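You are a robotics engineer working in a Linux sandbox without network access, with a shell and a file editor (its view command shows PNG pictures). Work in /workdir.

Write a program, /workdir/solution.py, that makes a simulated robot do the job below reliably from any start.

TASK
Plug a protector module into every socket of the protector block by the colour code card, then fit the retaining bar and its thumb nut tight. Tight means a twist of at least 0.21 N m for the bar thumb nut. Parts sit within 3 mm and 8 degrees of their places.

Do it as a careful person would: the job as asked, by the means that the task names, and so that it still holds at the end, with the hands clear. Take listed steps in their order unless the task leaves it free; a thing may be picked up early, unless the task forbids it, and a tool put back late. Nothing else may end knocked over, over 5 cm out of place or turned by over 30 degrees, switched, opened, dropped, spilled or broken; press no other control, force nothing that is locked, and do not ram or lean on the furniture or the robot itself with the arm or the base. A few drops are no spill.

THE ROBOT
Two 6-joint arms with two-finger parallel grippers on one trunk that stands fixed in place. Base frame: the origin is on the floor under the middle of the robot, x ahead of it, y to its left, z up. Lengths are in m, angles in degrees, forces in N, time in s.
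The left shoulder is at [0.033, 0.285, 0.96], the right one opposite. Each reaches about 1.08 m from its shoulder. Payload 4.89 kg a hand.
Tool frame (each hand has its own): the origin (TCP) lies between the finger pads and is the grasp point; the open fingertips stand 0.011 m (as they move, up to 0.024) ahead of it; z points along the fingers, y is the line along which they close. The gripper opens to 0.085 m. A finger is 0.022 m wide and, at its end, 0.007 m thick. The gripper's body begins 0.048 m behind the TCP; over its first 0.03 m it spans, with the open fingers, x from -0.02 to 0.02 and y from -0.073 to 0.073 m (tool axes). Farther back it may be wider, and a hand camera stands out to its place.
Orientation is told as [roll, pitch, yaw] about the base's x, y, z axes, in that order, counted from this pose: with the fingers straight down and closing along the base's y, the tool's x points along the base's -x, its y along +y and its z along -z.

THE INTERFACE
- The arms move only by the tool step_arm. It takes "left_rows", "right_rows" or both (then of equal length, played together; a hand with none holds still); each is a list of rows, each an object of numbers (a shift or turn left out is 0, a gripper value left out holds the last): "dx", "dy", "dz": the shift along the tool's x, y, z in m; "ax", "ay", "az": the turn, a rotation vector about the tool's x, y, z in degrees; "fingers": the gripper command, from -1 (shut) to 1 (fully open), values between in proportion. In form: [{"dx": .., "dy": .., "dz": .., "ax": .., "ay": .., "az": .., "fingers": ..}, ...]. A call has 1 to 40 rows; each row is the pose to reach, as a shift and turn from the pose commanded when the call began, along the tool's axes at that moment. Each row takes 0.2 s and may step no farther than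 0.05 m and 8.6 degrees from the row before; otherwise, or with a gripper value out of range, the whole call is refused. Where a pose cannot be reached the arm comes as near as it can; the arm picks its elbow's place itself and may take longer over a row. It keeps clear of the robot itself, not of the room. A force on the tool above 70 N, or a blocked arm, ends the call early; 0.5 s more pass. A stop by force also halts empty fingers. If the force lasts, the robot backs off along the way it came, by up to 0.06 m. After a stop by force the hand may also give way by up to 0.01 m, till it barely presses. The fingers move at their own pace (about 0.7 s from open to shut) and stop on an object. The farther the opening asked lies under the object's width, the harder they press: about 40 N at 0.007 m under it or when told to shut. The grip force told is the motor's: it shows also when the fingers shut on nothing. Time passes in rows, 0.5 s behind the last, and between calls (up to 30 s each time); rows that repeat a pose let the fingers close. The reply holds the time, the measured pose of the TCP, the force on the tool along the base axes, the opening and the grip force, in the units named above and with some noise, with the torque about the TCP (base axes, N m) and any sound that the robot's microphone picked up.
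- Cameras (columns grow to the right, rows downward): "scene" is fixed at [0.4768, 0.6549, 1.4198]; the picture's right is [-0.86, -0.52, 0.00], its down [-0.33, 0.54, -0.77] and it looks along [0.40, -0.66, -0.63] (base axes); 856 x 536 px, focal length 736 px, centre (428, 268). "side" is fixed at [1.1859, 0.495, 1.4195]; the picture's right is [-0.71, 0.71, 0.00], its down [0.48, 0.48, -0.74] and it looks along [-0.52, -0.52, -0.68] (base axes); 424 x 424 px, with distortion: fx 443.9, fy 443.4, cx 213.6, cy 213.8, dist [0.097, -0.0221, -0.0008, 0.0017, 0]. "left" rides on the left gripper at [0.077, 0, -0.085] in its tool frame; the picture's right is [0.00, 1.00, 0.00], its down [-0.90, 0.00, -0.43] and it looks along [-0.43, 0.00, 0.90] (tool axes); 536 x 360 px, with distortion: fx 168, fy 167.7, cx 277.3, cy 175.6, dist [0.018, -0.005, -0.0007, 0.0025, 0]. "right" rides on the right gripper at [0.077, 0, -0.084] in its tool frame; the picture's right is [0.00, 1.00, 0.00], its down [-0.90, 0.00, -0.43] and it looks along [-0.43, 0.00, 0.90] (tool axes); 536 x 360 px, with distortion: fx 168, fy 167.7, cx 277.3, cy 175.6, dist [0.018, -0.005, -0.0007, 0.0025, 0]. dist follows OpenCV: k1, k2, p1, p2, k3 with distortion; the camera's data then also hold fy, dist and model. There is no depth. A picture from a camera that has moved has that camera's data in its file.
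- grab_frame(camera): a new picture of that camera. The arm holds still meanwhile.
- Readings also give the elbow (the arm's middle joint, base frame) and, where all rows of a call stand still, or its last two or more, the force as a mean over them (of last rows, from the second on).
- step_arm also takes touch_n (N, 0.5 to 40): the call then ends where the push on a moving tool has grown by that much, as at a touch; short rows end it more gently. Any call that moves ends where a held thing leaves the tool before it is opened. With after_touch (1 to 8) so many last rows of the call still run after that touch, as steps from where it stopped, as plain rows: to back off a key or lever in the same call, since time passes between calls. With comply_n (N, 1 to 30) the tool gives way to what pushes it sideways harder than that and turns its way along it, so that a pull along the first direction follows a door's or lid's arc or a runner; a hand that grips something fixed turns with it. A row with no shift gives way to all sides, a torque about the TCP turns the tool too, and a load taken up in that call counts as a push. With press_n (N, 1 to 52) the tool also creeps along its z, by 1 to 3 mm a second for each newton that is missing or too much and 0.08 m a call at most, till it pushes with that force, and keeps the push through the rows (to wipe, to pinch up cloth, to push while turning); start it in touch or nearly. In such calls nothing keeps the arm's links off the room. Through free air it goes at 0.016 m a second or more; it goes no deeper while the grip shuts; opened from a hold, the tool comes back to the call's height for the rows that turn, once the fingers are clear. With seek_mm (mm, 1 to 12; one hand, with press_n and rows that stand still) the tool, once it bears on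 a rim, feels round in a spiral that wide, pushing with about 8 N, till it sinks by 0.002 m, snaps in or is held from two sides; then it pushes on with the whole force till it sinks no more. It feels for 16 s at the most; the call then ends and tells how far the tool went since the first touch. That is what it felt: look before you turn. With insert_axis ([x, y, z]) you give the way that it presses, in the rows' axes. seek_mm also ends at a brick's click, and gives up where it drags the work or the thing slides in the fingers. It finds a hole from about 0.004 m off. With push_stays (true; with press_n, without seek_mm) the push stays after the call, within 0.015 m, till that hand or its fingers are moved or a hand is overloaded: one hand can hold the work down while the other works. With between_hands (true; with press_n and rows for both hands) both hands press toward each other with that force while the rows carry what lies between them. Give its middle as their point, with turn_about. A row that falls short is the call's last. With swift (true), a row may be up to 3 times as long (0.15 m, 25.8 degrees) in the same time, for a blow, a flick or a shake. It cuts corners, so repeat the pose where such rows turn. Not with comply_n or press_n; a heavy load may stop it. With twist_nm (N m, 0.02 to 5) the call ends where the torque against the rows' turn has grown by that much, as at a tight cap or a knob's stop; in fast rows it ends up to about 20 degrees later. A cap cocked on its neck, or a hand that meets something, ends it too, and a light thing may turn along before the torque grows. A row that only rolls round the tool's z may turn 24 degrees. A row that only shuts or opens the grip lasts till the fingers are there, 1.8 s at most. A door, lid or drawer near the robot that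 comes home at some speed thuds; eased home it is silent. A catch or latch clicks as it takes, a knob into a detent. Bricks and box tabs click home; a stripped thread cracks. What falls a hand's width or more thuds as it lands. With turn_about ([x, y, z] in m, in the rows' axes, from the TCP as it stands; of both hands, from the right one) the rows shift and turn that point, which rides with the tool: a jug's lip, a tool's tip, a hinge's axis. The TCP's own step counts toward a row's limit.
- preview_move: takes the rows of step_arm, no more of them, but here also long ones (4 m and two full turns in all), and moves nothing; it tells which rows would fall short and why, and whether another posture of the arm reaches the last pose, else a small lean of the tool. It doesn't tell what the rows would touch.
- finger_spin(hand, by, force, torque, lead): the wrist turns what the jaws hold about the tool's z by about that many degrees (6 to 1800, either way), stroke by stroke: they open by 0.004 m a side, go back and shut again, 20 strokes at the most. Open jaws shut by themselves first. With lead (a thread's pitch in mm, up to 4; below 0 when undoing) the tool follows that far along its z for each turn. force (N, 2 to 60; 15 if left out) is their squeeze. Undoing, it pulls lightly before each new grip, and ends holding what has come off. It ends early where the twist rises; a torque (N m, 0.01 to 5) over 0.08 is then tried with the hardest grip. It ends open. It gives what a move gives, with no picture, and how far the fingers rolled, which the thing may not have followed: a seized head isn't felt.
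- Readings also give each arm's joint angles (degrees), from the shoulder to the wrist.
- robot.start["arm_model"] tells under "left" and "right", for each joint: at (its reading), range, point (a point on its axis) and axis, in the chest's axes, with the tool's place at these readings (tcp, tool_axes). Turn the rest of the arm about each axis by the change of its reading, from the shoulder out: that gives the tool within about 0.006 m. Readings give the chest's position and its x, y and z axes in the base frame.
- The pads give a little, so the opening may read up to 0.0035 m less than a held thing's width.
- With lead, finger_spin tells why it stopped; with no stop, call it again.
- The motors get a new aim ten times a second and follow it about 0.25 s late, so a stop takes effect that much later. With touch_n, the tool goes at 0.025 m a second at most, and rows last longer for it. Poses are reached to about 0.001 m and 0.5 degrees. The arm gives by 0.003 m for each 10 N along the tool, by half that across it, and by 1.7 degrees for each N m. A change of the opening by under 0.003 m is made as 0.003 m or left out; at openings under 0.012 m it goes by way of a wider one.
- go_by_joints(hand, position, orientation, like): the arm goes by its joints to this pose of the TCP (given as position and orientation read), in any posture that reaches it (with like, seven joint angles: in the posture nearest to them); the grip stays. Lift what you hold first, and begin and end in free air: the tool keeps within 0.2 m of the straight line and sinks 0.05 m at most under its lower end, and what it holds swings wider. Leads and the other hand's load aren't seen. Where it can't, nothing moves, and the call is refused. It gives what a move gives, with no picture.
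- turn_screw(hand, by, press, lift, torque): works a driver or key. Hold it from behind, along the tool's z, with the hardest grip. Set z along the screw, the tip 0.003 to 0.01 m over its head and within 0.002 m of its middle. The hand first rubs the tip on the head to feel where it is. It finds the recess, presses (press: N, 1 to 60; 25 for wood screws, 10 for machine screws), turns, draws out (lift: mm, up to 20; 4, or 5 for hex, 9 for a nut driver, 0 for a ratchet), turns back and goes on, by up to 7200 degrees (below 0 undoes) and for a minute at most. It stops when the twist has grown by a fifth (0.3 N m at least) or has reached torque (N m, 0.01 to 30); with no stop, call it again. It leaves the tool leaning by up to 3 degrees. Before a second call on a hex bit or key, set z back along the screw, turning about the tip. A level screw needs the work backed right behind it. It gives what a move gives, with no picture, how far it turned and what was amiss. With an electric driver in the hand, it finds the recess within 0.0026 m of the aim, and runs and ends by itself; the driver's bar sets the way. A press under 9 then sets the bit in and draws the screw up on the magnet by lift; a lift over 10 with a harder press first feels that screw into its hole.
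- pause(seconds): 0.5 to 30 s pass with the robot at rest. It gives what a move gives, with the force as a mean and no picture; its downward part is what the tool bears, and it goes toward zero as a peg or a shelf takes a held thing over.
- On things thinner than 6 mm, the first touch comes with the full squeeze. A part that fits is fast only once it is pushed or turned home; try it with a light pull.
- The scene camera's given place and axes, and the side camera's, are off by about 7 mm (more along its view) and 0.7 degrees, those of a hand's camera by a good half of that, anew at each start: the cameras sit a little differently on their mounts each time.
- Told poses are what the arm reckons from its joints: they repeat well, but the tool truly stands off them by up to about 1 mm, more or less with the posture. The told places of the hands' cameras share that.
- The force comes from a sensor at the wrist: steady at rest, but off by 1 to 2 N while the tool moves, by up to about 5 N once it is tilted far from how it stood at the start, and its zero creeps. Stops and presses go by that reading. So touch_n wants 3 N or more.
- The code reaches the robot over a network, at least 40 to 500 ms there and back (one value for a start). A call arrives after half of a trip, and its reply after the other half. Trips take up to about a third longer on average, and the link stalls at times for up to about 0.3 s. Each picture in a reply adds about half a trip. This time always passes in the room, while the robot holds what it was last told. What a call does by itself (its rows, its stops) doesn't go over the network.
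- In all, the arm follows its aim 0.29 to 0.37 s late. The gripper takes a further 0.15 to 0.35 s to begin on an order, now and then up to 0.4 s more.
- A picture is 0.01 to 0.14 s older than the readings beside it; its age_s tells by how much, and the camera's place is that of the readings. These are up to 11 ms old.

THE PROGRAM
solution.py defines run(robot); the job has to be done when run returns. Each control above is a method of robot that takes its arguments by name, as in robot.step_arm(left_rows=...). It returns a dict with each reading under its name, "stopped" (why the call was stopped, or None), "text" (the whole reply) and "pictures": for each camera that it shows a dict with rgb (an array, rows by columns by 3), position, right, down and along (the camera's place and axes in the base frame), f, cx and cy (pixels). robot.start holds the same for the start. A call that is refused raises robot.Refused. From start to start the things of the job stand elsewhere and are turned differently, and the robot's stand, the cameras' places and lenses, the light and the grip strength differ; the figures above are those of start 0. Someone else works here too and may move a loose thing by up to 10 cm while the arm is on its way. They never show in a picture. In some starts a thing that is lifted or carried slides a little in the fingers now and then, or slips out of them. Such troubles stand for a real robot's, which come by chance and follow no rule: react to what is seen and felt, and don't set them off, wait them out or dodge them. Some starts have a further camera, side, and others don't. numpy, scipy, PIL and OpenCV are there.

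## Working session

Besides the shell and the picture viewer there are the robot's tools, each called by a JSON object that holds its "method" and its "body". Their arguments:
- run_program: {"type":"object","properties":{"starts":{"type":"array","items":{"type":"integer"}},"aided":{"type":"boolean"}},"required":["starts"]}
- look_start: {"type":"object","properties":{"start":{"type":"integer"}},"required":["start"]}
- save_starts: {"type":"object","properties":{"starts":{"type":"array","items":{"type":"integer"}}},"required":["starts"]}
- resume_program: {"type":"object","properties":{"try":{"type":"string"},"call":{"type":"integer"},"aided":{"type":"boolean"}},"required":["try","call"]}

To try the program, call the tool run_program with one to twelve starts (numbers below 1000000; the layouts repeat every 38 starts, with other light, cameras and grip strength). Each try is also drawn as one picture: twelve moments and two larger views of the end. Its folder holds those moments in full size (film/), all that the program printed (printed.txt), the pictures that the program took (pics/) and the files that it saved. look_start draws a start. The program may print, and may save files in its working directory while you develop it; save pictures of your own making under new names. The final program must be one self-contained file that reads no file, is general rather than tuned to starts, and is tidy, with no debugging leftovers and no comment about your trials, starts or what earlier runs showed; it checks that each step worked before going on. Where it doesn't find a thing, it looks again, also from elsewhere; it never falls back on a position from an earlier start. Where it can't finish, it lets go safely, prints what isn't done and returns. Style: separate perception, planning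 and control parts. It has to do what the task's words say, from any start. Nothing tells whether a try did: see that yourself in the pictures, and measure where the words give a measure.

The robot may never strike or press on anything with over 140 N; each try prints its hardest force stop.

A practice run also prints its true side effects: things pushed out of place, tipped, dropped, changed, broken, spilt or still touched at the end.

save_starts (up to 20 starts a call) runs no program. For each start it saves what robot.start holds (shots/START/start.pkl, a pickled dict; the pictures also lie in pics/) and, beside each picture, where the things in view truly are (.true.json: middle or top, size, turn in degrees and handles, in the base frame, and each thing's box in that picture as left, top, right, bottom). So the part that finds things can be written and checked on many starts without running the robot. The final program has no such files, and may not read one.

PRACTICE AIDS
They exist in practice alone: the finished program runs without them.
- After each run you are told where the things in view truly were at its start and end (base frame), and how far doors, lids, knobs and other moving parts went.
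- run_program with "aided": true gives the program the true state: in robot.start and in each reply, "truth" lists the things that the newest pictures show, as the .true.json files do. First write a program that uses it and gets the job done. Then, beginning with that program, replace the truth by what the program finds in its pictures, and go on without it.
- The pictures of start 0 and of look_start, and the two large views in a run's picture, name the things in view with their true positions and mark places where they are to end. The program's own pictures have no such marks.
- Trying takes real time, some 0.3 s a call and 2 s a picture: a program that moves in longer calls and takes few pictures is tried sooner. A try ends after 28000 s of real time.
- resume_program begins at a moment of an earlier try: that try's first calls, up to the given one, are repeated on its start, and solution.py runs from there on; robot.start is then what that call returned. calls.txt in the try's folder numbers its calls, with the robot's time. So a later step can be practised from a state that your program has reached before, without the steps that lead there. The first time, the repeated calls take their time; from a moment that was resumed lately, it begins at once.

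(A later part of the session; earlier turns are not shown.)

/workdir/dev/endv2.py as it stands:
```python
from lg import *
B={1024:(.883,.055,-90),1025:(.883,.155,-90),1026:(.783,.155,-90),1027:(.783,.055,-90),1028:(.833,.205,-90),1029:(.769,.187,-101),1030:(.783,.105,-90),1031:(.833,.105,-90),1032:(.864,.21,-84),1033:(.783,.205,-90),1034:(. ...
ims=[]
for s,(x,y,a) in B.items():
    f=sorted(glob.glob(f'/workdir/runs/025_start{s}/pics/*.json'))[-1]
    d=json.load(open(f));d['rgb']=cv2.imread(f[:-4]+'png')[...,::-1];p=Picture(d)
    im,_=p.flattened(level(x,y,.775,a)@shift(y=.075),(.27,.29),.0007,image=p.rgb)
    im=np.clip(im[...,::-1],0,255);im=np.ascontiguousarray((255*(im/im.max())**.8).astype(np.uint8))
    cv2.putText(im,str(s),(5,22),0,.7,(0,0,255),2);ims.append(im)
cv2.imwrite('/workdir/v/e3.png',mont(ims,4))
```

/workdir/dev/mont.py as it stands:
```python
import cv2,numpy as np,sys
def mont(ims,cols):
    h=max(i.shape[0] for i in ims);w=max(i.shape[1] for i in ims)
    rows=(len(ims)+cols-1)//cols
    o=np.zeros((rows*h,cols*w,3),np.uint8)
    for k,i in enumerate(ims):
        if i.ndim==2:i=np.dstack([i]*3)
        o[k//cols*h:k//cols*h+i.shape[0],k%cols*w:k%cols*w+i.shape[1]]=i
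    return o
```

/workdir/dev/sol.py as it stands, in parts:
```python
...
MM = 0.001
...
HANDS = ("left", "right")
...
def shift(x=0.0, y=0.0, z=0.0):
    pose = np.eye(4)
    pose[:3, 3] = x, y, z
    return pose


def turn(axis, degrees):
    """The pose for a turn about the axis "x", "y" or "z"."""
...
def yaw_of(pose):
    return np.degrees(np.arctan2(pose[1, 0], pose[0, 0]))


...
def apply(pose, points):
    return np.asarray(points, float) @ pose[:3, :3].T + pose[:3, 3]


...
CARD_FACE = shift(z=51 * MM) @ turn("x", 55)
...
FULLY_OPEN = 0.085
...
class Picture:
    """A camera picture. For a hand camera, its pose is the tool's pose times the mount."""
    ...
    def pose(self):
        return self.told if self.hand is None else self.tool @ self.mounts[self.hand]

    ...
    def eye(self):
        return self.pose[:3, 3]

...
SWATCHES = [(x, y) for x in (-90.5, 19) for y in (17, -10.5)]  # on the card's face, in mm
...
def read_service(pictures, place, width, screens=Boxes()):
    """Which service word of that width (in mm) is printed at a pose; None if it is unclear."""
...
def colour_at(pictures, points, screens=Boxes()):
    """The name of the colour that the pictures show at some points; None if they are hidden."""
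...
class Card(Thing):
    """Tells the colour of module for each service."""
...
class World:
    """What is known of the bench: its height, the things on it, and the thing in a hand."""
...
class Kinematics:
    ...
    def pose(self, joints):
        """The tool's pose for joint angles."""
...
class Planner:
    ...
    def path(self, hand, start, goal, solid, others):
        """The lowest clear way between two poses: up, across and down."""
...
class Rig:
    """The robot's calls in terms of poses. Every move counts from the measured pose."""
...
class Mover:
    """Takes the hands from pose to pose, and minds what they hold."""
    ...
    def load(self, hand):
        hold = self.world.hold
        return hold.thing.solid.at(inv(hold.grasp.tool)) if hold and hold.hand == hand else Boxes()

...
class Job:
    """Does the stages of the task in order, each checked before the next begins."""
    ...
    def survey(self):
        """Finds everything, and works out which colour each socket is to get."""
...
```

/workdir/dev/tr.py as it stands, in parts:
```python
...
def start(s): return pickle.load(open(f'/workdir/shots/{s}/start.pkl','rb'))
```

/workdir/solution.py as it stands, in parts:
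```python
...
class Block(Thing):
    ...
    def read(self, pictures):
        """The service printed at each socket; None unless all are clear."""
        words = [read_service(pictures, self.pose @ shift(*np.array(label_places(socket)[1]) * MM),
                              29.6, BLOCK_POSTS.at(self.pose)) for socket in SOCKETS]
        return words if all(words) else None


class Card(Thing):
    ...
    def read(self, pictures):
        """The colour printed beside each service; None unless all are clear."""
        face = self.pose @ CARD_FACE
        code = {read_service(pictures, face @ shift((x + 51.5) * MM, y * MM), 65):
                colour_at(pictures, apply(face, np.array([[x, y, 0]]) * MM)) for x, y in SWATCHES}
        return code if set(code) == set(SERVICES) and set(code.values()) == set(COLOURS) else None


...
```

{"method": "run_program", "body": {"starts": [1036,1037,1038,1039,1040,1041,1042,1043,1044,1045,1046,1047]}}

```text
start 1036: the program ran to its end; ended at 814 s after 296 calls; force stops 0; side effects: none; picture: runs/027_start1036/film.png
truly, at the start (base frame, m): protector block middle [0.833, 0.105, 0.77], turned -90.0 degrees; retaining bar middle [0.953, -0.161, 0.753], turned -89.0 degrees; protector module middle [0.771, -0.049, 0.75], turned 96.0 degrees; protector module middle [0.846, -0.219, 0.768], turned -92.0 degrees; protector module middle [0.808, -0.133, 0.768], turned -92.0 degrees; protector module middle [0.85, -0.135, 0.768], turned -92.0 degrees; protector module middle [0.89, -0.179, 0.768], turned -92.0 degrees; protector module middle [0.75, -0.16, 0.748], turned 151.0 degrees; protector module middle [0.848, -0.177, 0.768], turned -92.0 degrees; protector module middle [0.804, -0.217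, 0.768], turned -92.0 degrees; protector module middle [0.888, -0.221, 0.768], turned -92.0 degrees; protector module middle [0.893, -0.095, 0.768], turned -92.0 degrees; protector module middle [0.851, -0.093, 0.768], turned -92.0 degrees; protector module middle [0.892, -0.137, 0.768], turned -92.0 degrees; bar thumb nut middle [0.843, -0.285, 0.752], turned 96.0 degrees; module holder middle [0.849, -0.156, 0.75], turned -92.0 degrees
truly, at the end (base frame, m): protector block middle [0.833, 0.105, 0.77], turned -90.0 degrees; retaining bar middle [0.833, 0.105, 0.788], turned -90.0 degrees; protector module middle [0.852, 0.122, 0.779], turned 90.0 degrees; protector module middle [0.814, 0.021, 0.779], turned -90.0 degrees; protector module middle [0.852, 0.19, 0.779], turned -90.0 degrees; protector module middle [0.852, 0.088, 0.779], turned -90.0 degrees; protector module middle [0.852, 0.054, 0.779], turned -90.0 degrees; protector module middle [0.814, 0.156, 0.779], turned -90.0 degrees; protector module middle [0.814, 0.19, 0.779], turned -90.0 degrees; protector module middle [0.814, 0.054, 0.779], turned -90.0 degrees; protector module middle [0.814, 0.122, 0.779], turned -90.0 degrees; protector module middle [0.814, 0.088, 0.779], turned -90.0 degrees; protector module middle [0.852, 0.021, 0.779], turned 90.0 degrees; protector module middle [0.852, 0.156, 0.779], turned -90.0 degrees; bar thumb nut middle [0.833, 0.105, 0.804], turned 153.0 degrees
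Done: every socket has its module, the bar is on and the thumb nut is tight.

start 1037: the program ran to its end; ended at 1403 s after 506 calls; force stops 0; side effects: none; picture: runs/027_start1037/film.png
truly, at the start (base frame, m): protector block middle [0.868, 0.179, 0.77], turned -91.0 degrees; retaining bar middle [1.008, -0.176, 0.753], turned -86.0 degrees; protector module middle [0.788, 0.006, 0.748], turned 57.0 degrees; protector module middle [0.891, -0.199, 0.768], turned -89.0 degrees; protector module middle [0.848, -0.116, 0.768], turned -89.0 degrees; protector module middle [0.89, -0.115, 0.768], turned -89.0 degrees; protector module middle [0.932, -0.157, 0.768], turned -89.0 degrees; protector module middle [0.848, -0.158, 0.768], turned -89.0 degrees; protector module middle [0.89, -0.157, 0.768], turned -89.0 degrees; protector module middle [0.792, -0.204, 0.748], turned 53.0 degrees; protector module middle [0.933, -0.199, 0.768], turned -89.0 degrees; protector module middle [0.932, -0.073, 0.768], turned -89.0 degrees; protector module middle [0.892, -0.011, 0.748], turned 11.0 degrees; protector module middle [0.932, -0.115, 0.768], turned -89.0 degrees; bar thumb nut middle [0.92, -0.289, 0.752], turned -77.0 degrees; module holder middle [0.89, -0.136, 0.75], turned -89.0 degrees
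truly, at the end (base frame, m): protector block middle [0.868, 0.179, 0.77], turned -91.0 degrees; retaining bar middle [0.868, 0.18, 0.788], turned -91.0 degrees; protector module middle [0.888, 0.196, 0.779], turned 89.0 degrees; protector module middle [0.847, 0.095, 0.779], turned 89.0 degrees; protector module middle [0.889, 0.263, 0.779], turned -91.0 degrees; protector module middle [0.851, 0.264, 0.779], turned -91.0 degrees; protector module middle [0.85, 0.196, 0.779], turned 89.0 degrees; protector module middle [0.848, 0.129, 0.779], turned -91.0 degrees; protector module middle [0.887, 0.162, 0.779], turned -92.0 degrees; protector module middle [0.85, 0.23, 0.779], turned -91.0 degrees; protector module middle [0.886, 0.128, 0.779], turned -91.0 degrees; protector module middle [0.888, 0.229, 0.779], turned -91.0 degrees; protector module middle [0.885, 0.094, 0.779], turned -91.0 degrees; protector module middle [0.849, 0.163, 0.779], turned -91.0 degrees; bar thumb nut middle [0.868, 0.179, 0.804], turned -36.0 degrees
Trying again: the colour code card could not be read.
Trying again: the colour code card could not be read.
Trying again: the colour code card could not be read.
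Done: every socket has its module, the bar is on and the thumb nut is tight.

start 1038: the program ran to its end; ended at 877 s after 316 calls; force stops 1, the hardest at 70 N; side effects: none; picture: runs/027_start1038/film.png
truly, at the start (base frame, m): protector block middle [0.833, 0.105, 0.77], turned -90.0 degrees; retaining bar middle [0.967, -0.184, 0.753], turned -95.0 degrees; protector module middle [0.816, -0.045, 0.748], turned 111.0 degrees; protector module middle [0.845, -0.221, 0.768], turned -92.0 degrees; protector module middle [0.805, -0.136, 0.768], turned -92.0 degrees; protector module middle [0.847, -0.137, 0.768], turned -92.0 degrees; protector module middle [0.888, -0.18, 0.768], turned -92.0 degrees; protector module middle [0.804, -0.178, 0.768], turned -92.0 degrees; protector module middle [0.846, -0.179, 0.768], turned -92.0 degrees; protector module middle [0.752, -0.197, 0.748], turned 99.0 degrees; protector module middle [0.887, -0.222, 0.768], turned -92.0 degrees; protector module middle [0.891, -0.096, 0.768], turned -92.0 degrees; protector module middle [0.849, -0.095, 0.768], turned -92.0 degrees; protector module middle [0.889, -0.138, 0.768], turned -92.0 degrees; bar thumb nut middle [0.851, -0.279, 0.752], turned -117.0 degrees; module holder middle [0.847, -0.158, 0.75], turned -92.0 degrees
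truly, at the end (base frame, m): protector block middle [0.833, 0.105, 0.77], turned -90.0 degrees; retaining bar middle [0.833, 0.105, 0.788], turned -90.0 degrees; protector module middle [0.852, 0.122, 0.779], turned 90.0 degrees; protector module middle [0.852, 0.156, 0.779], turned 90.0 degrees; protector module middle [0.852, 0.19, 0.779], turned -90.0 degrees; protector module middle [0.852, 0.088, 0.779], turned -90.0 degrees; protector module middle [0.852, 0.054, 0.779], turned -90.0 degrees; protector module middle [0.814, 0.054, 0.779], turned -90.0 degrees; protector module middle [0.814, 0.19, 0.779], turned -90.0 degrees; protector module middle [0.814, 0.156, 0.779], turned -90.0 degrees; protector module middle [0.814, 0.122, 0.779], turned -90.0 degrees; protector module middle [0.814, 0.02, 0.779], turned -90.0 degrees; protector module middle [0.852, 0.02, 0.779], turned 90.0 degrees; protector module middle [0.814, 0.088, 0.779], turned -90.0 degrees; bar thumb nut middle [0.833, 0.105, 0.804], turned -58.0 degrees
Trying again: the retaining bar slipped out of the right hand.
Done: every socket has its module, the bar is on and the thumb nut is tight.

start 1039: the program ran to its end; ended at 1882 s after 575 calls; force stops 0; side effects: none; picture: runs/027_start1039/film.png
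truly, at the start (base frame, m): protector block middle [0.833, 0.155, 0.77], turned -90.0 degrees; retaining bar middle [0.965, -0.132, 0.753], turned -91.0 degrees; protector module middle [0.791, -0.037, 0.768], turned -90.0 degrees; protector module middle [0.833, -0.163, 0.768], turned -90.0 degrees; protector module middle [0.734, -0.057, 0.748], turned -68.0 degrees; protector module middle [0.833, -0.079, 0.768], turned -90.0 degrees; protector module middle [0.875, -0.121, 0.768], turned -90.0 degrees; protector module middle [0.791, -0.121, 0.768], turned -90.0 degrees; protector module middle [0.833, -0.121, 0.768], turned -90.0 degrees; protector module middle [0.747, -0.183, 0.748], turned -12.0 degrees; protector module middle [0.873, -0.21, 0.748], turned 139.0 degrees; protector module middle [0.91, -0.001, 0.748], turned -116.0 degrees; protector module middle [0.833, -0.037, 0.768], turned -90.0 degrees; protector module middle [0.875, -0.079, 0.768], turned -90.0 degrees; bar thumb nut middle [0.862, -0.247, 0.752], turned -31.0 degrees; module holder middle [0.833, -0.1, 0.75], turned -90.0 degrees
truly, at the end (base frame, m): protector block middle [0.833, 0.155, 0.77], turned -90.0 degrees; retaining bar middle [0.833, 0.156, 0.788], turned -90.0 degrees; protector module middle [0.852, 0.24, 0.779], turned -90.0 degrees; protector module middle [0.814, 0.07, 0.778], turned 90.0 degrees; protector module middle [0.814, 0.103, 0.779], turned 90.0 degrees; protector module middle [0.814, 0.24, 0.779], turned -90.0 degrees; protector module middle [0.814, 0.172, 0.779], turned -90.0 degrees; protector module middle [0.852, 0.07, 0.778], turned 90.0 degrees; protector module middle [0.852, 0.138, 0.779], turned -90.0 degrees; protector module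 middle [0.852, 0.172, 0.779], turned 90.0 degrees; protector module middle [0.852, 0.104, 0.779], turned -90.0 degrees; protector module middle [0.814, 0.138, 0.779], turned -90.0 degrees; protector module middle [0.814, 0.206, 0.779], turned -90.0 degrees; protector module middle [0.852, 0.206, 0.779], turned -90.0 degrees; bar thumb nut middle [0.833, 0.155, 0.804], turned 9.0 degrees
Trying again: the black module slipped out of the left hand.
Trying again: the green module slipped out of the right hand.
Trying again: the blue module is not where it was.
Done: every socket has its module, the bar is on and the thumb nut is tight.

start 1040: the program ran to its end; ended at 1083 s after 382 calls; force stops 0; side effects: none; picture: runs/027_start1040/film.png
truly, at the start (base frame, m): protector block middle [0.783, 0.105, 0.77], turned -90.0 degrees; retaining bar middle [0.906, -0.17, 0.753], turned -89.0 degrees; protector module middle [0.689, -0.019, 0.748], turned 118.0 degrees; protector module middle [0.783, -0.213, 0.768], turned -90.0 degrees; protector module middle [0.741, -0.129, 0.768], turned -90.0 degrees; protector module middle [0.783, -0.129, 0.768], turned -90.0 degrees; protector module middle [0.855, -0.178, 0.764], turned 94.0 degrees; protector module middle [0.704, -0.161, 0.748], turned -154.0 degrees; protector module middle [0.783, -0.171, 0.768], turned -90.0 degrees; protector module middle [0.741, -0.213, 0.768], turned -90.0 degrees; protector module middle [0.825, -0.213, 0.768], turned -90.0 degrees; protector module middle [0.85, -0.051, 0.748], turned -123.0 degrees; protector module middle [0.771, -0.049, 0.748], turned -88.0 degrees; protector module middle [0.825, -0.129, 0.768], turned -90.0 degrees; bar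 thumb nut middle [0.771, -0.306, 0.752], turned -99.0 degrees; module holder middle [0.783, -0.15, 0.75], turned -90.0 degrees
truly, at the end (base frame, m): protector block middle [0.783, 0.105, 0.77], turned -90.0 degrees; retaining bar middle [0.783, 0.105, 0.788], turned -90.0 degrees; protector module middle [0.764, 0.156, 0.779], turned -90.0 degrees; protector module middle [0.764, 0.088, 0.778], turned 90.0 degrees; protector module middle [0.802, 0.19, 0.779], turned -90.0 degrees; protector module middle [0.764, 0.19, 0.779], turned -90.0 degrees; protector module middle [0.764, 0.122, 0.778], turned -90.0 degrees; protector module middle [0.802, 0.02, 0.778], turned 90.0 degrees; protector module middle [0.802, 0.088, 0.778], turned -90.0 degrees; protector module middle [0.764, 0.054, 0.779], turned -90.0 degrees; protector module middle [0.802, 0.054, 0.779], turned -90.0 degrees; protector module middle [0.764, 0.02, 0.779], turned 90.0 degrees; protector module middle [0.802, 0.122, 0.778], turned 90.0 degrees; protector module middle [0.802, 0.156, 0.778], turned 90.0 degrees; bar thumb nut middle [0.783, 0.105, 0.804], turned -73.0 degrees
Done: every socket has its module, the bar is on and the thumb nut is tight.

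start 1041: the program ran to its end; ended at 925 s after 343 calls; force stops 0; side effects: none; picture: runs/027_start1041/film.png
truly, at the start (base frame, m): protector block middle [0.833, 0.105, 0.77], turned -90.0 degrees; retaining bar middle [0.963, -0.167, 0.753], turned -95.0 degrees; protector module middle [0.791, -0.087, 0.768], turned -90.0 degrees; protector module middle [0.815, -0.25, 0.748], turned -90.0 degrees; protector module middle [0.745, -0.154, 0.748], turned -178.0 degrees; protector module middle [0.833, -0.129, 0.768], turned -90.0 degrees; protector module middle [0.875, -0.171, 0.768], turned -90.0 degrees; protector module middle [0.791, -0.171, 0.768], turned -90.0 degrees; protector module middle [0.833, -0.171, 0.768], turned -90.0 degrees; protector module middle [0.791, -0.213, 0.768], turned -90.0 degrees; protector module middle [0.875, -0.213, 0.768], turned -90.0 degrees; protector module middle [0.875, -0.087, 0.768], turned -90.0 degrees; protector module middle [0.825, -0.044, 0.748], turned 98.0 degrees; protector module middle [0.875, -0.129, 0.768], turned -90.0 degrees; bar thumb nut middle [0.786, -0.303, 0.752], turned 2.0 degrees; module holder middle [0.833, -0.15, 0.75], turned -90.0 degrees
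truly, at the end (base frame, m): protector block middle [0.833, 0.105, 0.77], turned -90.0 degrees; retaining bar middle [0.833, 0.105, 0.788], turned -90.0 degrees; protector module middle [0.852, 0.19, 0.778], turned -90.0 degrees; protector module middle [0.814, 0.02, 0.779], turned 90.0 degrees; protector module middle [0.814, 0.156, 0.779], turned -90.0 degrees; protector module middle [0.814, 0.19, 0.779], turned -90.0 degrees; protector module middle [0.852, 0.054, 0.779], turned -90.0 degrees; protector module middle [0.852, 0.02, 0.778], turned 90.0 degrees; protector module middle [0.852, 0.088, 0.778], turned -90.0 degrees; protector module middle [0.814, 0.054, 0.779], turned -90.0 degrees; protector module middle [0.814, 0.122, 0.779], turned -90.0 degrees; protector module middle [0.852, 0.156, 0.779], turned -90.0 degrees; protector module middle [0.852, 0.122, 0.778], turned 90.0 degrees; protector module middle [0.814, 0.088, 0.779], turned -90.0 degrees; bar thumb nut middle [0.833, 0.105, 0.804], turned 44.0 degrees
Trying again: the thumb nut is not where it was.
Done: every socket has its module, the bar is on and the thumb nut is tight.

start 1042: the program ran to its end; ended at 878 s after 321 calls; force stops 0; side effects: none; picture: runs/027_start1042/film.png
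truly, at the start (base frame, m): protector block middle [0.833, 0.205, 0.77], turned -90.0 degrees; retaining bar middle [0.954, -0.07, 0.753], turned -89.0 degrees; protector module middle [0.76, 0.042, 0.748], turned 174.0 degrees; protector module middle [0.833, -0.113, 0.768], turned -90.0 degrees; protector module middle [0.791, -0.029, 0.768], turned -90.0 degrees; protector module middle [0.833, -0.029, 0.768], turned -90.0 degrees; protector module middle [0.875, -0.071, 0.768], turned -90.0 degrees; protector module middle [0.791, -0.071, 0.768], turned -90.0 degrees; protector module middle [0.833, -0.071, 0.768], turned -90.0 degrees; protector module middle [0.791, -0.113, 0.768], turned -90.0 degrees; protector module middle [0.912, -0.111, 0.748], turned 3.0 degrees; protector module middle [0.875, 0.013, 0.768], turned -90.0 degrees; protector module middle [0.833, 0.013, 0.768], turned -90.0 degrees; protector module middle [0.875, -0.029, 0.768], turned -90.0 degrees; bar thumb nut middle [0.819, -0.167, 0.752], turned -173.0 degrees; colour code card middle [0.956, 0.215, 0.79], turned -90.0 degrees
truly, at the end (base frame, m): protector block middle [0.833, 0.205, 0.77], turned -90.0 degrees; retaining bar middle [0.833, 0.205, 0.788], turned -90.0 degrees; protector module middle [0.852, 0.12, 0.779], turned 90.0 degrees; protector module middle [0.814, 0.12, 0.779], turned 90.0 degrees; protector module middle [0.852, 0.29, 0.779], turned -90.0 degrees; protector module middle [0.814, 0.29, 0.779], turned -90.0 degrees; protector module middle [0.814, 0.222, 0.779], turned 89.0 degrees; protector module middle [0.814, 0.154, 0.779], turned -90.0 degrees; protector module middle [0.852, 0.188, 0.779], turned -90.0 degrees; protector module middle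 [0.852, 0.222, 0.779], turned 90.0 degrees; protector module middle [0.852, 0.154, 0.779], turned 90.0 degrees; protector module middle [0.852, 0.256, 0.779], turned -90.0 degrees; protector module middle [0.814, 0.256, 0.779], turned -90.0 degrees; protector module middle [0.814, 0.188, 0.779], turned -90.0 degrees; bar thumb nut middle [0.833, 0.205, 0.804], turned 154.0 degrees
Done: every socket has its module, the bar is on and the thumb nut is tight.

start 1043: the program ran to its end; ended at 1150 s after 381 calls; force stops 0; side effects: none; picture: runs/027_start1043/film.png
truly, at the start (base frame, m): protector block middle [0.883, 0.105, 0.77], turned -90.0 degrees; retaining bar middle [1.007, -0.162, 0.753], turned -91.0 degrees; protector module middle [0.789, -0.022, 0.748], turned 153.0 degrees; protector module middle [0.883, -0.213, 0.768], turned -90.0 degrees; protector module middle [0.841, -0.129, 0.768], turned -90.0 degrees; protector module middle [0.883, -0.129, 0.768], turned -90.0 degrees; protector module middle [0.925, -0.171, 0.768], turned -90.0 degrees; protector module middle [0.801, -0.162, 0.748], turned -26.0 degrees; protector module middle [0.883, -0.171, 0.768], turned -90.0 degrees; protector module middle [0.841, -0.213, 0.768], turned -90.0 degrees; protector module middle [0.925, -0.213, 0.768], turned -90.0 degrees; protector module middle [0.94, -0.045, 0.748], turned -121.0 degrees; protector module middle [0.883, -0.087, 0.768], turned -90.0 degrees; protector module middle [0.925, -0.129, 0.768], turned -90.0 degrees; bar thumb nut middle [0.875, -0.291, 0.752], turned -70.0 degrees
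truly, at the end (base frame, m): protector block middle [0.883, 0.105, 0.77], turned -90.0 degrees; retaining bar middle [0.883, 0.104, 0.788], turned -90.0 degrees; protector module middle [0.864, 0.156, 0.778], turned -90.0 degrees; protector module middle [0.864, 0.02, 0.779], turned -90.0 degrees; protector module middle [0.902, 0.19, 0.779], turned -90.0 degrees; protector module middle [0.864, 0.19, 0.779], turned -90.0 degrees; protector module middle [0.902, 0.054, 0.779], turned -90.0 degrees; protector module middle [0.902, 0.122, 0.779], turned -90.0 degrees; protector module middle [0.902, 0.088, 0.779], turned -90.0 degrees; protector module middle [0.864, 0.054, 0.779], turned -90.0 degrees; protector module middle [0.864, 0.122, 0.779], turned -90.0 degrees; protector module middle [0.902, 0.156, 0.779], turned -90.0 degrees; protector module middle [0.902, 0.02, 0.779], turned -90.0 degrees; protector module middle [0.864, 0.088, 0.778], turned -90.0 degrees; bar thumb nut middle [0.883, 0.105, 0.804], turned -25.0 degrees
Done: every socket has its module, the bar is on and the thumb nut is tight.

start 1044: the program ran to its end; ended at 930 s after 321 calls; force stops 0; side effects: none; picture: runs/027_start1044/film.png
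truly, at the start (base frame, m): protector block middle [0.783, 0.105, 0.77], turned -90.0 degrees; retaining bar middle [0.922, -0.167, 0.753], turned -91.0 degrees; protector module middle [0.689, -0.029, 0.748], turned -89.0 degrees; protector module middle [0.773, -0.205, 0.768], turned -91.0 degrees; protector module middle [0.733, -0.121, 0.768], turned -91.0 degrees; protector module middle [0.775, -0.121, 0.768], turned -91.0 degrees; protector module middle [0.816, -0.164, 0.768], turned -91.0 degrees; protector module middle [0.732, -0.163, 0.768], turned -91.0 degrees; protector module middle [0.774, -0.163, 0.768], turned -91.0 degrees; protector module middle [0.731, -0.205, 0.768], turned -91.0 degrees; protector module middle [0.86, -0.197, 0.748], turned 20.0 degrees; protector module middle [0.817, -0.08, 0.768], turned -91.0 degrees; protector module middle [0.775, -0.079, 0.768], turned -91.0 degrees; protector module middle [0.876, -0.108, 0.75], turned 180.0 degrees; bar thumb nut middle [0.829, -0.266, 0.752], turned 164.0 degrees; colour code card middle [0.906, 0.115, 0.79], turned -90.0 degrees
truly, at the end (base frame, m): protector block middle [0.783, 0.105, 0.77], turned -90.0 degrees; retaining bar middle [0.783, 0.105, 0.788], turned -90.0 degrees; protector module middle [0.802, 0.122, 0.779], turned 90.0 degrees; protector module middle [0.764, 0.02, 0.779], turned -90.0 degrees; protector module middle [0.802, 0.19, 0.779], turned -90.0 degrees; protector module middle [0.764, 0.19, 0.779], turned -90.0 degrees; protector module middle [0.802, 0.054, 0.779], turned -90.0 degrees; protector module middle [0.802, 0.02, 0.779], turned -90.0 degrees; protector module middle [0.802, 0.088, 0.778], turned -90.0 degrees; protector module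 middle [0.764, 0.054, 0.779], turned -90.0 degrees; protector module middle [0.764, 0.122, 0.779], turned 90.0 degrees; protector module middle [0.802, 0.156, 0.778], turned -90.0 degrees; protector module middle [0.764, 0.156, 0.779], turned -91.0 degrees; protector module middle [0.764, 0.088, 0.779], turned 90.0 degrees; bar thumb nut middle [0.783, 0.105, 0.804], turned 177.0 degrees
Done: every socket has its module, the bar is on and the thumb nut is tight.

start 1045: the program ran to its end; ended at 998 s after 364 calls; force stops 0; side effects: none; picture: runs/027_start1045/film.png
truly, at the start (base frame, m): protector block middle [0.883, 0.255, 0.77], turned -90.0 degrees; retaining bar middle [1.005, -0.001, 0.753], turned -86.0 degrees; protector module middle [0.846, 0.078, 0.768], turned -97.0 degrees; protector module middle [0.872, -0.052, 0.768], turned -97.0 degrees; protector module middle [0.841, 0.037, 0.768], turned -97.0 degrees; protector module middle [0.883, 0.031, 0.768], turned -97.0 degrees; protector module middle [0.973, -0.019, 0.748], turned 0.0 degrees; protector module middle [0.836, -0.005, 0.768], turned -97.0 degrees; protector module middle [0.878, -0.01, 0.768], turned -97.0 degrees; protector module middle [0.847, -0.097, 0.748], turned 88.0 degrees; protector module middle [0.952, -0.061, 0.748], turned -14.0 degrees; protector module middle [0.93, 0.068, 0.768], turned -97.0 degrees; protector module middle [0.888, 0.073, 0.768], turned -97.0 degrees; protector module middle [0.925, 0.026, 0.768], turned -97.0 degrees; bar thumb nut middle [0.934, -0.133, 0.752], turned 48.0 degrees; module holder middle [0.88, 0.011, 0.75], turned -97.0 degrees
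truly, at the end (base frame, m): protector block middle [0.883, 0.255, 0.77], turned -90.0 degrees; retaining bar middle [0.883, 0.255, 0.788], turned -90.0 degrees; protector module middle [0.902, 0.34, 0.779], turned -90.0 degrees; protector module middle [0.902, 0.306, 0.778], turned -90.0 degrees; protector module middle [0.864, 0.306, 0.779], turned -90.0 degrees; protector module middle [0.864, 0.34, 0.779], turned -90.0 degrees; protector module middle [0.864, 0.272, 0.779], turned 90.0 degrees; protector module middle [0.864, 0.204, 0.779], turned -90.0 degrees; protector module middle [0.902, 0.238, 0.779], turned -90.0 degrees; protector module middle [0.902, 0.17, 0.779], turned 90.0 degrees; protector module middle [0.902, 0.204, 0.779], turned 90.0 degrees; protector module middle [0.864, 0.169, 0.779], turned -90.0 degrees; protector module middle [0.902, 0.272, 0.779], turned 90.0 degrees; protector module middle [0.864, 0.238, 0.778], turned 90.0 degrees; bar thumb nut middle [0.883, 0.255, 0.804], turned 60.0 degrees
Done: every socket has its module, the bar is on and the thumb nut is tight.

start 1046: the program ran to its end; ended at 968 s after 348 calls; force stops 0; side effects: none; picture: runs/027_start1046/film.png
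truly, at the start (base frame, m): protector block middle [0.833, 0.205, 0.77], turned -90.0 degrees; retaining bar middle [0.964, -0.041, 0.753], turned -92.0 degrees; protector module middle [0.791, 0.013, 0.768], turned -90.0 degrees; protector module middle [0.833, -0.113, 0.768], turned -90.0 degrees; protector module middle [0.745, 0.009, 0.748], turned 7.0 degrees; protector module middle [0.833, -0.029, 0.768], turned -90.0 degrees; protector module middle [0.914, -0.095, 0.748], turned 158.0 degrees; protector module middle [0.791, -0.071, 0.768], turned -90.0 degrees; protector module middle [0.833, -0.071, 0.768], turned -90.0 degrees; protector module middle [0.791, -0.113, 0.768], turned -90.0 degrees; protector module middle [0.875, -0.113, 0.768], turned -90.0 degrees; protector module middle [0.894, 0.05, 0.748], turned -105.0 degrees; protector module middle [0.833, 0.013, 0.768], turned -90.0 degrees; protector module middle [0.909, -0.045, 0.748], turned -2.0 degrees; bar thumb nut middle [0.897, -0.173, 0.752], turned 22.0 degrees; module holder middle [0.833, -0.05, 0.75], turned -90.0 degrees
truly, at the end (base frame, m): protector block middle [0.833, 0.205, 0.77], turned -90.0 degrees; retaining bar middle [0.833, 0.205, 0.788], turned -90.0 degrees; protector module middle [0.852, 0.29, 0.779], turned -90.0 degrees; protector module middle [0.852, 0.256, 0.779], turned -90.0 degrees; protector module middle [0.852, 0.12, 0.779], turned 90.0 degrees; protector module middle [0.814, 0.29, 0.779], turned -90.0 degrees; protector module middle [0.852, 0.154, 0.779], turned 90.0 degrees; protector module middle [0.814, 0.154, 0.779], turned -90.0 degrees; protector module middle [0.852, 0.188, 0.779], turned -90.0 degrees; protector module middle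 [0.852, 0.222, 0.779], turned 90.0 degrees; protector module middle [0.814, 0.222, 0.779], turned 90.0 degrees; protector module middle [0.814, 0.188, 0.779], turned -90.0 degrees; protector module middle [0.814, 0.256, 0.779], turned -89.0 degrees; protector module middle [0.814, 0.12, 0.779], turned 90.0 degrees; bar thumb nut middle [0.833, 0.205, 0.804], turned 6.0 degrees
Done: every socket has its module, the bar is on and the thumb nut is tight.

start 1047: the program ran to its end; ended at 1049 s after 405 calls; force stops 0; side effects: none; picture: runs/027_start1047/film.png
truly, at the start (base frame, m): protector block middle [0.869, 0.322, 0.77], turned 90.0 degrees; retaining bar middle [1.006, -0.033, 0.753], turned -94.0 degrees; protector module middle [0.858, 0.144, 0.748], turned 136.0 degrees; protector module middle [0.883, -0.063, 0.768], turned -90.0 degrees; protector module middle [0.841, 0.021, 0.768], turned -90.0 degrees; protector module middle [0.883, 0.021, 0.768], turned -90.0 degrees; protector module middle [0.968, -0.043, 0.748], turned 167.0 degrees; protector module middle [0.807, -0.007, 0.748], turned 0.0 degrees; protector module middle [0.883, -0.021, 0.768], turned -90.0 degrees; protector module middle [0.841, -0.063, 0.768], turned -90.0 degrees; protector module middle [0.925, -0.063, 0.768], turned -90.0 degrees; protector module middle [0.925, 0.063, 0.768], turned -90.0 degrees; protector module middle [0.883, 0.063, 0.768], turned -90.0 degrees; protector module middle [0.925, 0.021, 0.768], turned -90.0 degrees; bar thumb nut middle [0.887, -0.128, 0.752], turned 76.0 degrees; colour code card middle [0.999, 0.302, 0.79], turned -86.0 degrees
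truly, at the end (base frame, m): protector block middle [0.869, 0.322, 0.77], turned 90.0 degrees; retaining bar middle [0.869, 0.322, 0.788], turned -90.0 degrees; protector module middle [0.888, 0.271, 0.779], turned 90.0 degrees; protector module middle [0.888, 0.339, 0.779], turned 90.0 degrees; protector module middle [0.85, 0.407, 0.779], turned -90.0 degrees; protector module middle [0.85, 0.339, 0.779], turned 89.0 degrees; protector module middle [0.888, 0.304, 0.779], turned -90.0 degrees; protector module middle [0.849, 0.237, 0.778], turned 89.0 degrees; protector module middle [0.887, 0.237, 0.779], turned -91.0 degrees; protector module middle [0.85, 0.305, 0.779], turned -90.0 degrees; protector module middle [0.85, 0.373, 0.779], turned -91.0 degrees; protector module middle [0.888, 0.406, 0.779], turned -91.0 degrees; protector module middle [0.888, 0.372, 0.779], turned -91.0 degrees; protector module middle [0.849, 0.271, 0.779], turned -91.0 degrees; bar thumb nut middle [0.869, 0.322, 0.804], turned 120.0 degrees
Trying again: the green module is not where it was.
Done: every socket has its module, the bar is on and the thumb nut is tight.
```

{"method": "run_program", "body": {"starts": [1048,1049]}}

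```text
start 1048: the program ran to its end; ended at 1096 s after 357 calls; force stops 0; side effects: none; picture: runs/028_start1048/film.png
truly, at the start (base frame, m): protector block middle [0.733, 0.055, 0.77], turned -90.0 degrees; retaining bar middle [0.863, -0.206, 0.753], turned -96.0 degrees; protector module middle [0.633, -0.077, 0.748], turned -52.0 degrees; protector module middle [0.733, -0.263, 0.768], turned -90.0 degrees; protector module middle [0.691, -0.179, 0.768], turned -90.0 degrees; protector module middle [0.733, -0.179, 0.768], turned -90.0 degrees; protector module middle [0.775, -0.221, 0.768], turned -90.0 degrees; protector module middle [0.653, -0.209, 0.748], turned 170.0 degrees; protector module middle [0.733, -0.221, 0.768], turned -90.0 degrees; protector module middle [0.64, -0.285, 0.748], turned -142.0 degrees; protector module middle [0.775, -0.263, 0.768], turned -90.0 degrees; protector module middle [0.794, -0.1, 0.748], turned -87.0 degrees; protector module middle [0.71, -0.095, 0.748], turned 120.0 degrees; protector module middle [0.775, -0.179, 0.768], turned -90.0 degrees; bar thumb nut middle [0.732, -0.322, 0.752], turned 116.0 degrees; colour code card middle [0.846, 0.079, 0.79], turned -90.0 degrees
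truly, at the end (base frame, m): protector block middle [0.733, 0.055, 0.77], turned -90.0 degrees; retaining bar middle [0.732, 0.055, 0.788], turned -90.0 degrees; protector module middle [0.714, 0.106, 0.779], turned -90.0 degrees; protector module middle [0.752, 0.106, 0.779], turned -90.0 degrees; protector module middle [0.752, 0.14, 0.779], turned -90.0 degrees; protector module middle [0.752, 0.038, 0.778], turned 90.0 degrees; protector module middle [0.714, 0.072, 0.779], turned 90.0 degrees; protector module middle [0.714, 0.004, 0.779], turned 90.0 degrees; protector module middle [0.714, 0.14, 0.779], turned -90.0 degrees; protector module middle [0.752, 0.072, 0.779], turned 90.0 degrees; protector module middle [0.752, 0.004, 0.779], turned -90.0 degrees; protector module middle [0.714, 0.038, 0.779], turned -90.0 degrees; protector module middle [0.752, -0.03, 0.779], turned 90.0 degrees; protector module middle [0.714, -0.03, 0.779], turned -90.0 degrees; bar thumb nut middle [0.733, 0.055, 0.804], turned 144.0 degrees; module holder middle [0.733, -0.2, 0.75], turned -90.0 degrees
Done: every socket has its module, the bar is on and the thumb nut is tight.

start 1049: the program ran to its end; ended at 958 s after 317 calls; force stops 0; side effects: none; picture: runs/028_start1049/film.png
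truly, at the start (base frame, m): protector block middle [0.733, 0.105, 0.77], turned -90.0 degrees; retaining bar middle [0.867, -0.149, 0.753], turned -92.0 degrees; protector module middle [0.637, -0.063, 0.748], turned 62.0 degrees; protector module middle [0.751, -0.249, 0.748], turned 87.0 degrees; protector module middle [0.637, -0.137, 0.748], turned 27.0 degrees; protector module middle [0.739, -0.119, 0.768], turned -93.0 degrees; protector module middle [0.779, -0.162, 0.768], turned -93.0 degrees; protector module middle [0.695, -0.158, 0.768], turned -93.0 degrees; protector module middle [0.737, -0.16, 0.768], turned -93.0 degrees; protector module middle [0.702, -0.253, 0.748], turned -179.0 degrees; protector module middle [0.777, -0.204, 0.768], turned -93.0 degrees; protector module middle [0.783, -0.079, 0.768], turned -93.0 degrees; protector module middle [0.741, -0.077, 0.768], turned -93.0 degrees; protector module middle [0.781, -0.121, 0.768], turned -93.0 degrees; bar thumb nut middle [0.781, -0.313, 0.752], turned -37.0 degrees; colour code card middle [0.856, 0.115, 0.79], turned -90.0 degrees
truly, at the end (base frame, m): protector block middle [0.733, 0.105, 0.77], turned -90.0 degrees; retaining bar middle [0.732, 0.105, 0.788], turned -90.0 degrees; protector module middle [0.752, 0.122, 0.779], turned 90.0 degrees; protector module middle [0.714, 0.088, 0.779], turned -90.0 degrees; protector module middle [0.714, 0.054, 0.779], turned 90.0 degrees; protector module middle [0.714, 0.19, 0.779], turned -90.0 degrees; protector module middle [0.714, 0.122, 0.779], turned 90.0 degrees; protector module middle [0.714, 0.156, 0.779], turned -90.0 degrees; protector module middle [0.752, 0.088, 0.779], turned 90.0 degrees; protector module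 middle [0.752, 0.02, 0.779], turned 90.0 degrees; protector module middle [0.752, 0.054, 0.779], turned -90.0 degrees; protector module middle [0.752, 0.156, 0.779], turned -90.0 degrees; protector module middle [0.752, 0.19, 0.779], turned -90.0 degrees; protector module middle [0.714, 0.02, 0.779], turned -90.0 degrees; bar thumb nut middle [0.733, 0.105, 0.804], turned -53.0 degrees
Done: every socket has its module, the bar is on and the thumb nut is tight.
```

```bash
cd /workdir/dev; python3 - <<'E'
import re
s=open('endv2.py').read()
s=re.sub(r'B=\{.*\}\n','B={1036:(.833,.105,-90),1037:(.868,.179,-91),1038:(.833,.105,-90),1039:(.833,.155,-90),1040:(.783,.105,-90),1041:(.833,.105,-90),1042:(.833,.205,-90),1043:(.883,.105,-90),1044:(.783,.105,-90),1045:(.883,.255,-90),1046:(.833,.205,-90),1047:(.869,.322,-90),1048:(.733,.055,-90),1049:(.733,.105,-90)}\n',s,count=1).replace('025_start','02[78]_start').replace('.0007','.0009').replace('mont(ims,4)','mont(ims,5)').replace('e3.png','e4.png')
open('endv3.py','w').write(s)
E
python3 endv3.py; cd ../runs; cat 02[4578]_*/printed.txt | sed -E 's/(black|blue|red|green) //; s/(left|right) (hand|fingers)/\2/' | cut -c1-80 | sort | uniq -c | sort -rn; echo tries with slips: $(grep -l "slipped" 02[4578]_*/printed.txt | wc -l); echo tries with retries: $(grep -l "Trying" 02[4578]_*/printed.txt | wc -l); md5sum ../solution.py 028_start1049/solution.py
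```

```text
     38 Done: every socket has its module, the bar is on and the thumb nut is tight.
      7 Trying again: the module slipped out of the hand.
      3 Trying again: the hand has no room for the module.
      3 Trying again: the fingers met something on their way to the module.
      3 Trying again: the colour code card could not be read.
      2 Trying again: the thumb nut slipped out of the hand.
      2 Trying again: the retaining bar slipped out of the hand.
      2 Trying again: the module touched down early.
      2 Trying again: the module is not where it was.
      2 Trying again: the module did not go into its place.
      2 Trying again: the hand missed the module.
      1 Trying again: the thumb nut is not where it was.
      1 Trying again: the thumb nut did not come tight.
      1 Trying again: the hand did not get through (stopped in row 3 (right hand): the h
tries with slips: 8
tries with retries: 16
5ac3ecf9bcd43a2c5c879e74674df3e3  ../solution.py
5ac3ecf9bcd43a2c5c879e74674df3e3  028_start1049/solution.py
```

View /workdir/v/e4.png

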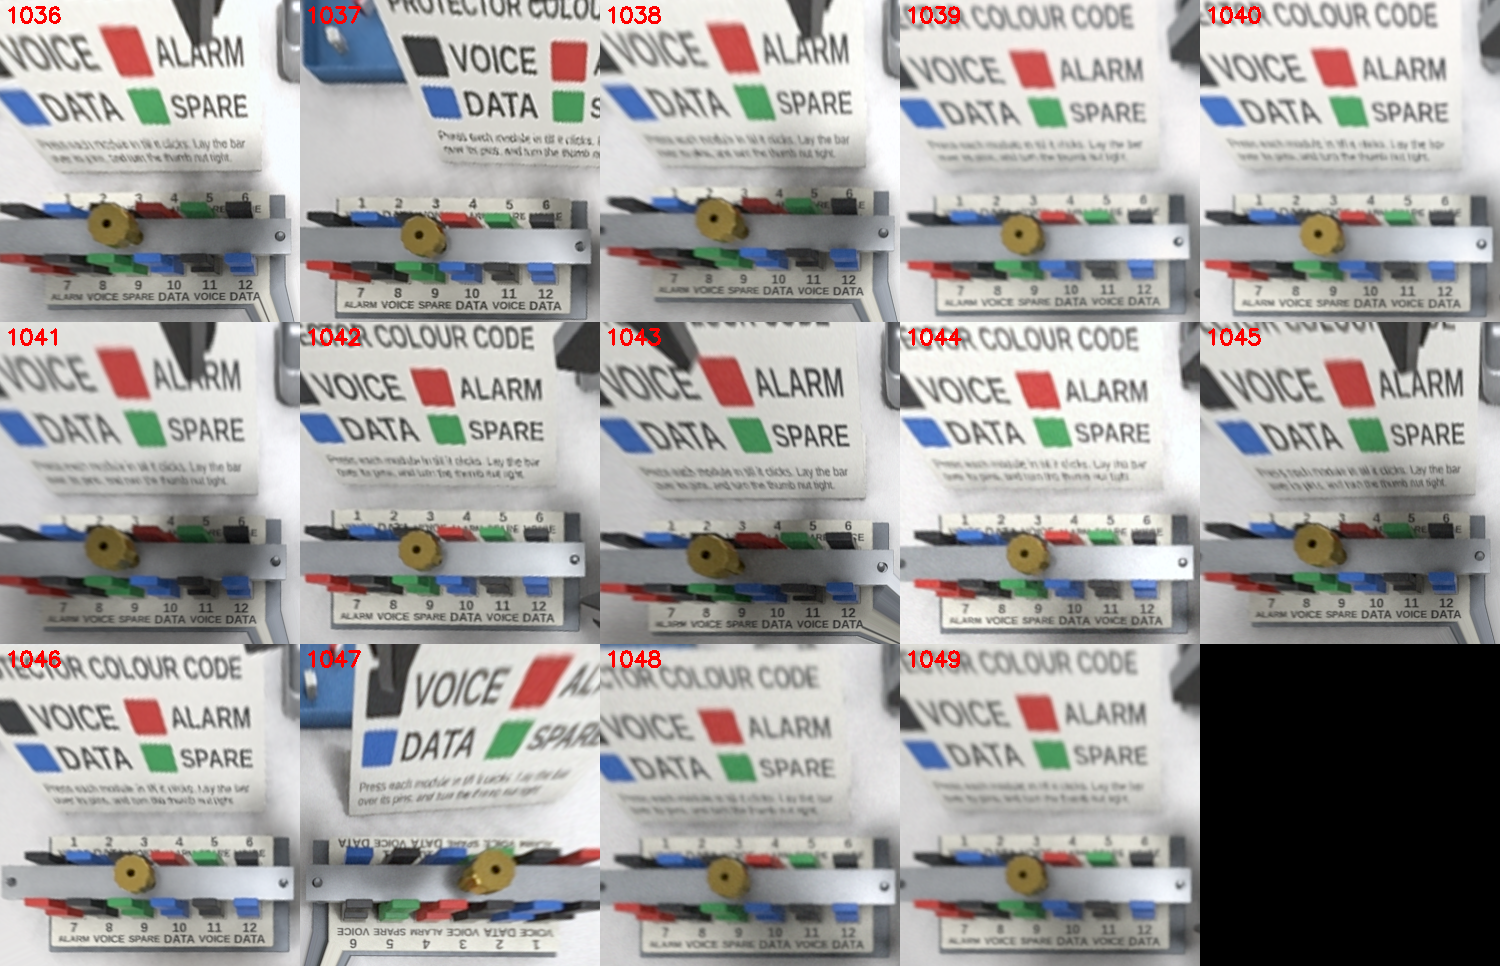

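{"method": "save_starts", "body": {"starts": [1037]}}

```text
shots/1037: start.pkl, pics/000_scene.true.json, pics/000_right.true.json, pics/000_left.true.json, pics/000_side.true.json
```

```bash
cd /workdir/dev; cat > rp.py <<'E'
from lg import *
import sol
sol.note=lambda *a:None
st=pickle.load(open('/workdir/shots/1037/start.pkl','rb'))
for f in glob.glob('/workdir/shots/1037/pics/*.true.json'):
    T=json.load(open(f));T=T if isinstance(T,list) else T.get('things',[])
    for t in T:
        if 'card' in t['name']: print('true',{k:v for k,v in t.items() if k in('centre','middle','yaw','turn')})
class R: start=st
F=iter([f for f in sorted(glob.glob('/workdir/runs/027_start1037/pics/*.json')) if not os.path.basename(f).startswith('000') and 'true' not in f])
op={h:FULLY_OPEN for h in HANDS}
def travel(self,hand,goal,opening=None,alone=True):
    if opening: op[hand]=opening
def picture(self,hand):
    f=next(F);d=json.load(open(f));d['rgb']=cv2.imread(f[:-4]+'png')[...,::-1];h=f[:-5].split('_')[-1]
    return Picture(d,h,Picture(d).told@inv(self.told_mounts[h]),op[h],self.mounts)
Mover.travel,Rig.picture=travel,picture
acc=World.accept
def accept(self,t,f,s):
    r=acc(self,t,f,s)
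    if isinstance(t,Card): print('card',round(f.score,2),f.count,f.pose[:3,3],round(yaw_of(f.pose),1),r)
    return r
World.accept=accept
rd=Card.read;ims=[]
def read(self,P):
    r=rd(self,P);face=self.pose@CARD_FACE
    if len(P) in(8,14): print(len(P),[(read_service(P,face@shift((x+51.5)*MM,y*MM),65),colour_at(P,apply(face,np.array([[x,y,0]])*MM))) for x,y in SWATCHES])
    if r: raise SystemExit
    return r
Card.read=read
j=Job(R)
for k in range(4):
    try: j.survey()
    except Trouble as t: print(t)
E
timeout 500 python3 rp.py
```

```text
card 0.6 499 [0.994 0.084 0.74 ] -92.1 True
8 [('VOICE', 'black'), ('DATA', 'blue'), ('ALARM', 'red'), ('SPARE', 'green')]
```

```bash
cd /workdir/dev; cat > rp2.py <<'E'
from lg import *
st=pickle.load(open('/workdir/shots/1037/start.pkl','rb'))
class R: start=st
told=Rig(R).told_mounts
F=[f for f in sorted(glob.glob('/workdir/runs/027_start1037/pics/*.json')) if not os.path.basename(f).startswith('000') and 'true' not in f]
S=np.array([(turn("y",-d)@turn("x",a))[:3,2] for d in (8,-4,22) for a in (0,-22,22)])
C=[]
for f in F[:60]:
    d=json.load(open(f));T=np.eye(4);T[:3]=np.array([d[k] for k in("right","down","along","position")]).T
    tool=T@inv(told[f[:-5].split('_')[-1]]);C.append(T[:3,3]+.2*S@tool[:3,:3].T)
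print(''.join(f[:-5].split('_')[-1][0] for f in F[:60]))
for r in range(3):
    Q=np.concatenate(C[15*r+8:15*r+15]);n=(cdist(Q[:,:2],Q[:,:2])<.006).sum(1);print(r,n.max(),Q[cdist(Q[:,:2],Q[:,:2])[n.argmax()]<.006].mean(0))
E
python3 rp2.py; python3 - <<'E'
import glob,json
for s in (11,49,87,201,1037):
    for f in glob.glob(f'/workdir/shots/{s}/pics/*.true.json'):
        T=json.load(open(f));T=T if isinstance(T,list) else next(v for v in T.values() if isinstance(v,list))
        c=[t for t in T if 'card' in t['name']]
        if c: print(s,c[0]['centre'],c[0]['yaw']);break
E
```

```text
llllrrrrrrrrrrrllllrrrrrrrrrrrllllrrrrrrrrrrrllllrrrrrrrrlll
0 7 [0.991 0.085 0.806]
1 7 [0.99  0.085 0.808]
2 7 [0.99  0.085 0.806]
```

```bash
cd /workdir; cmp solution.py runs/028_start1049/solution.py && cmp solution.py runs/024_start1012/solution.py && echo "solution.py is the file that was tried"
```

```text
solution.py is the file that was tried
```

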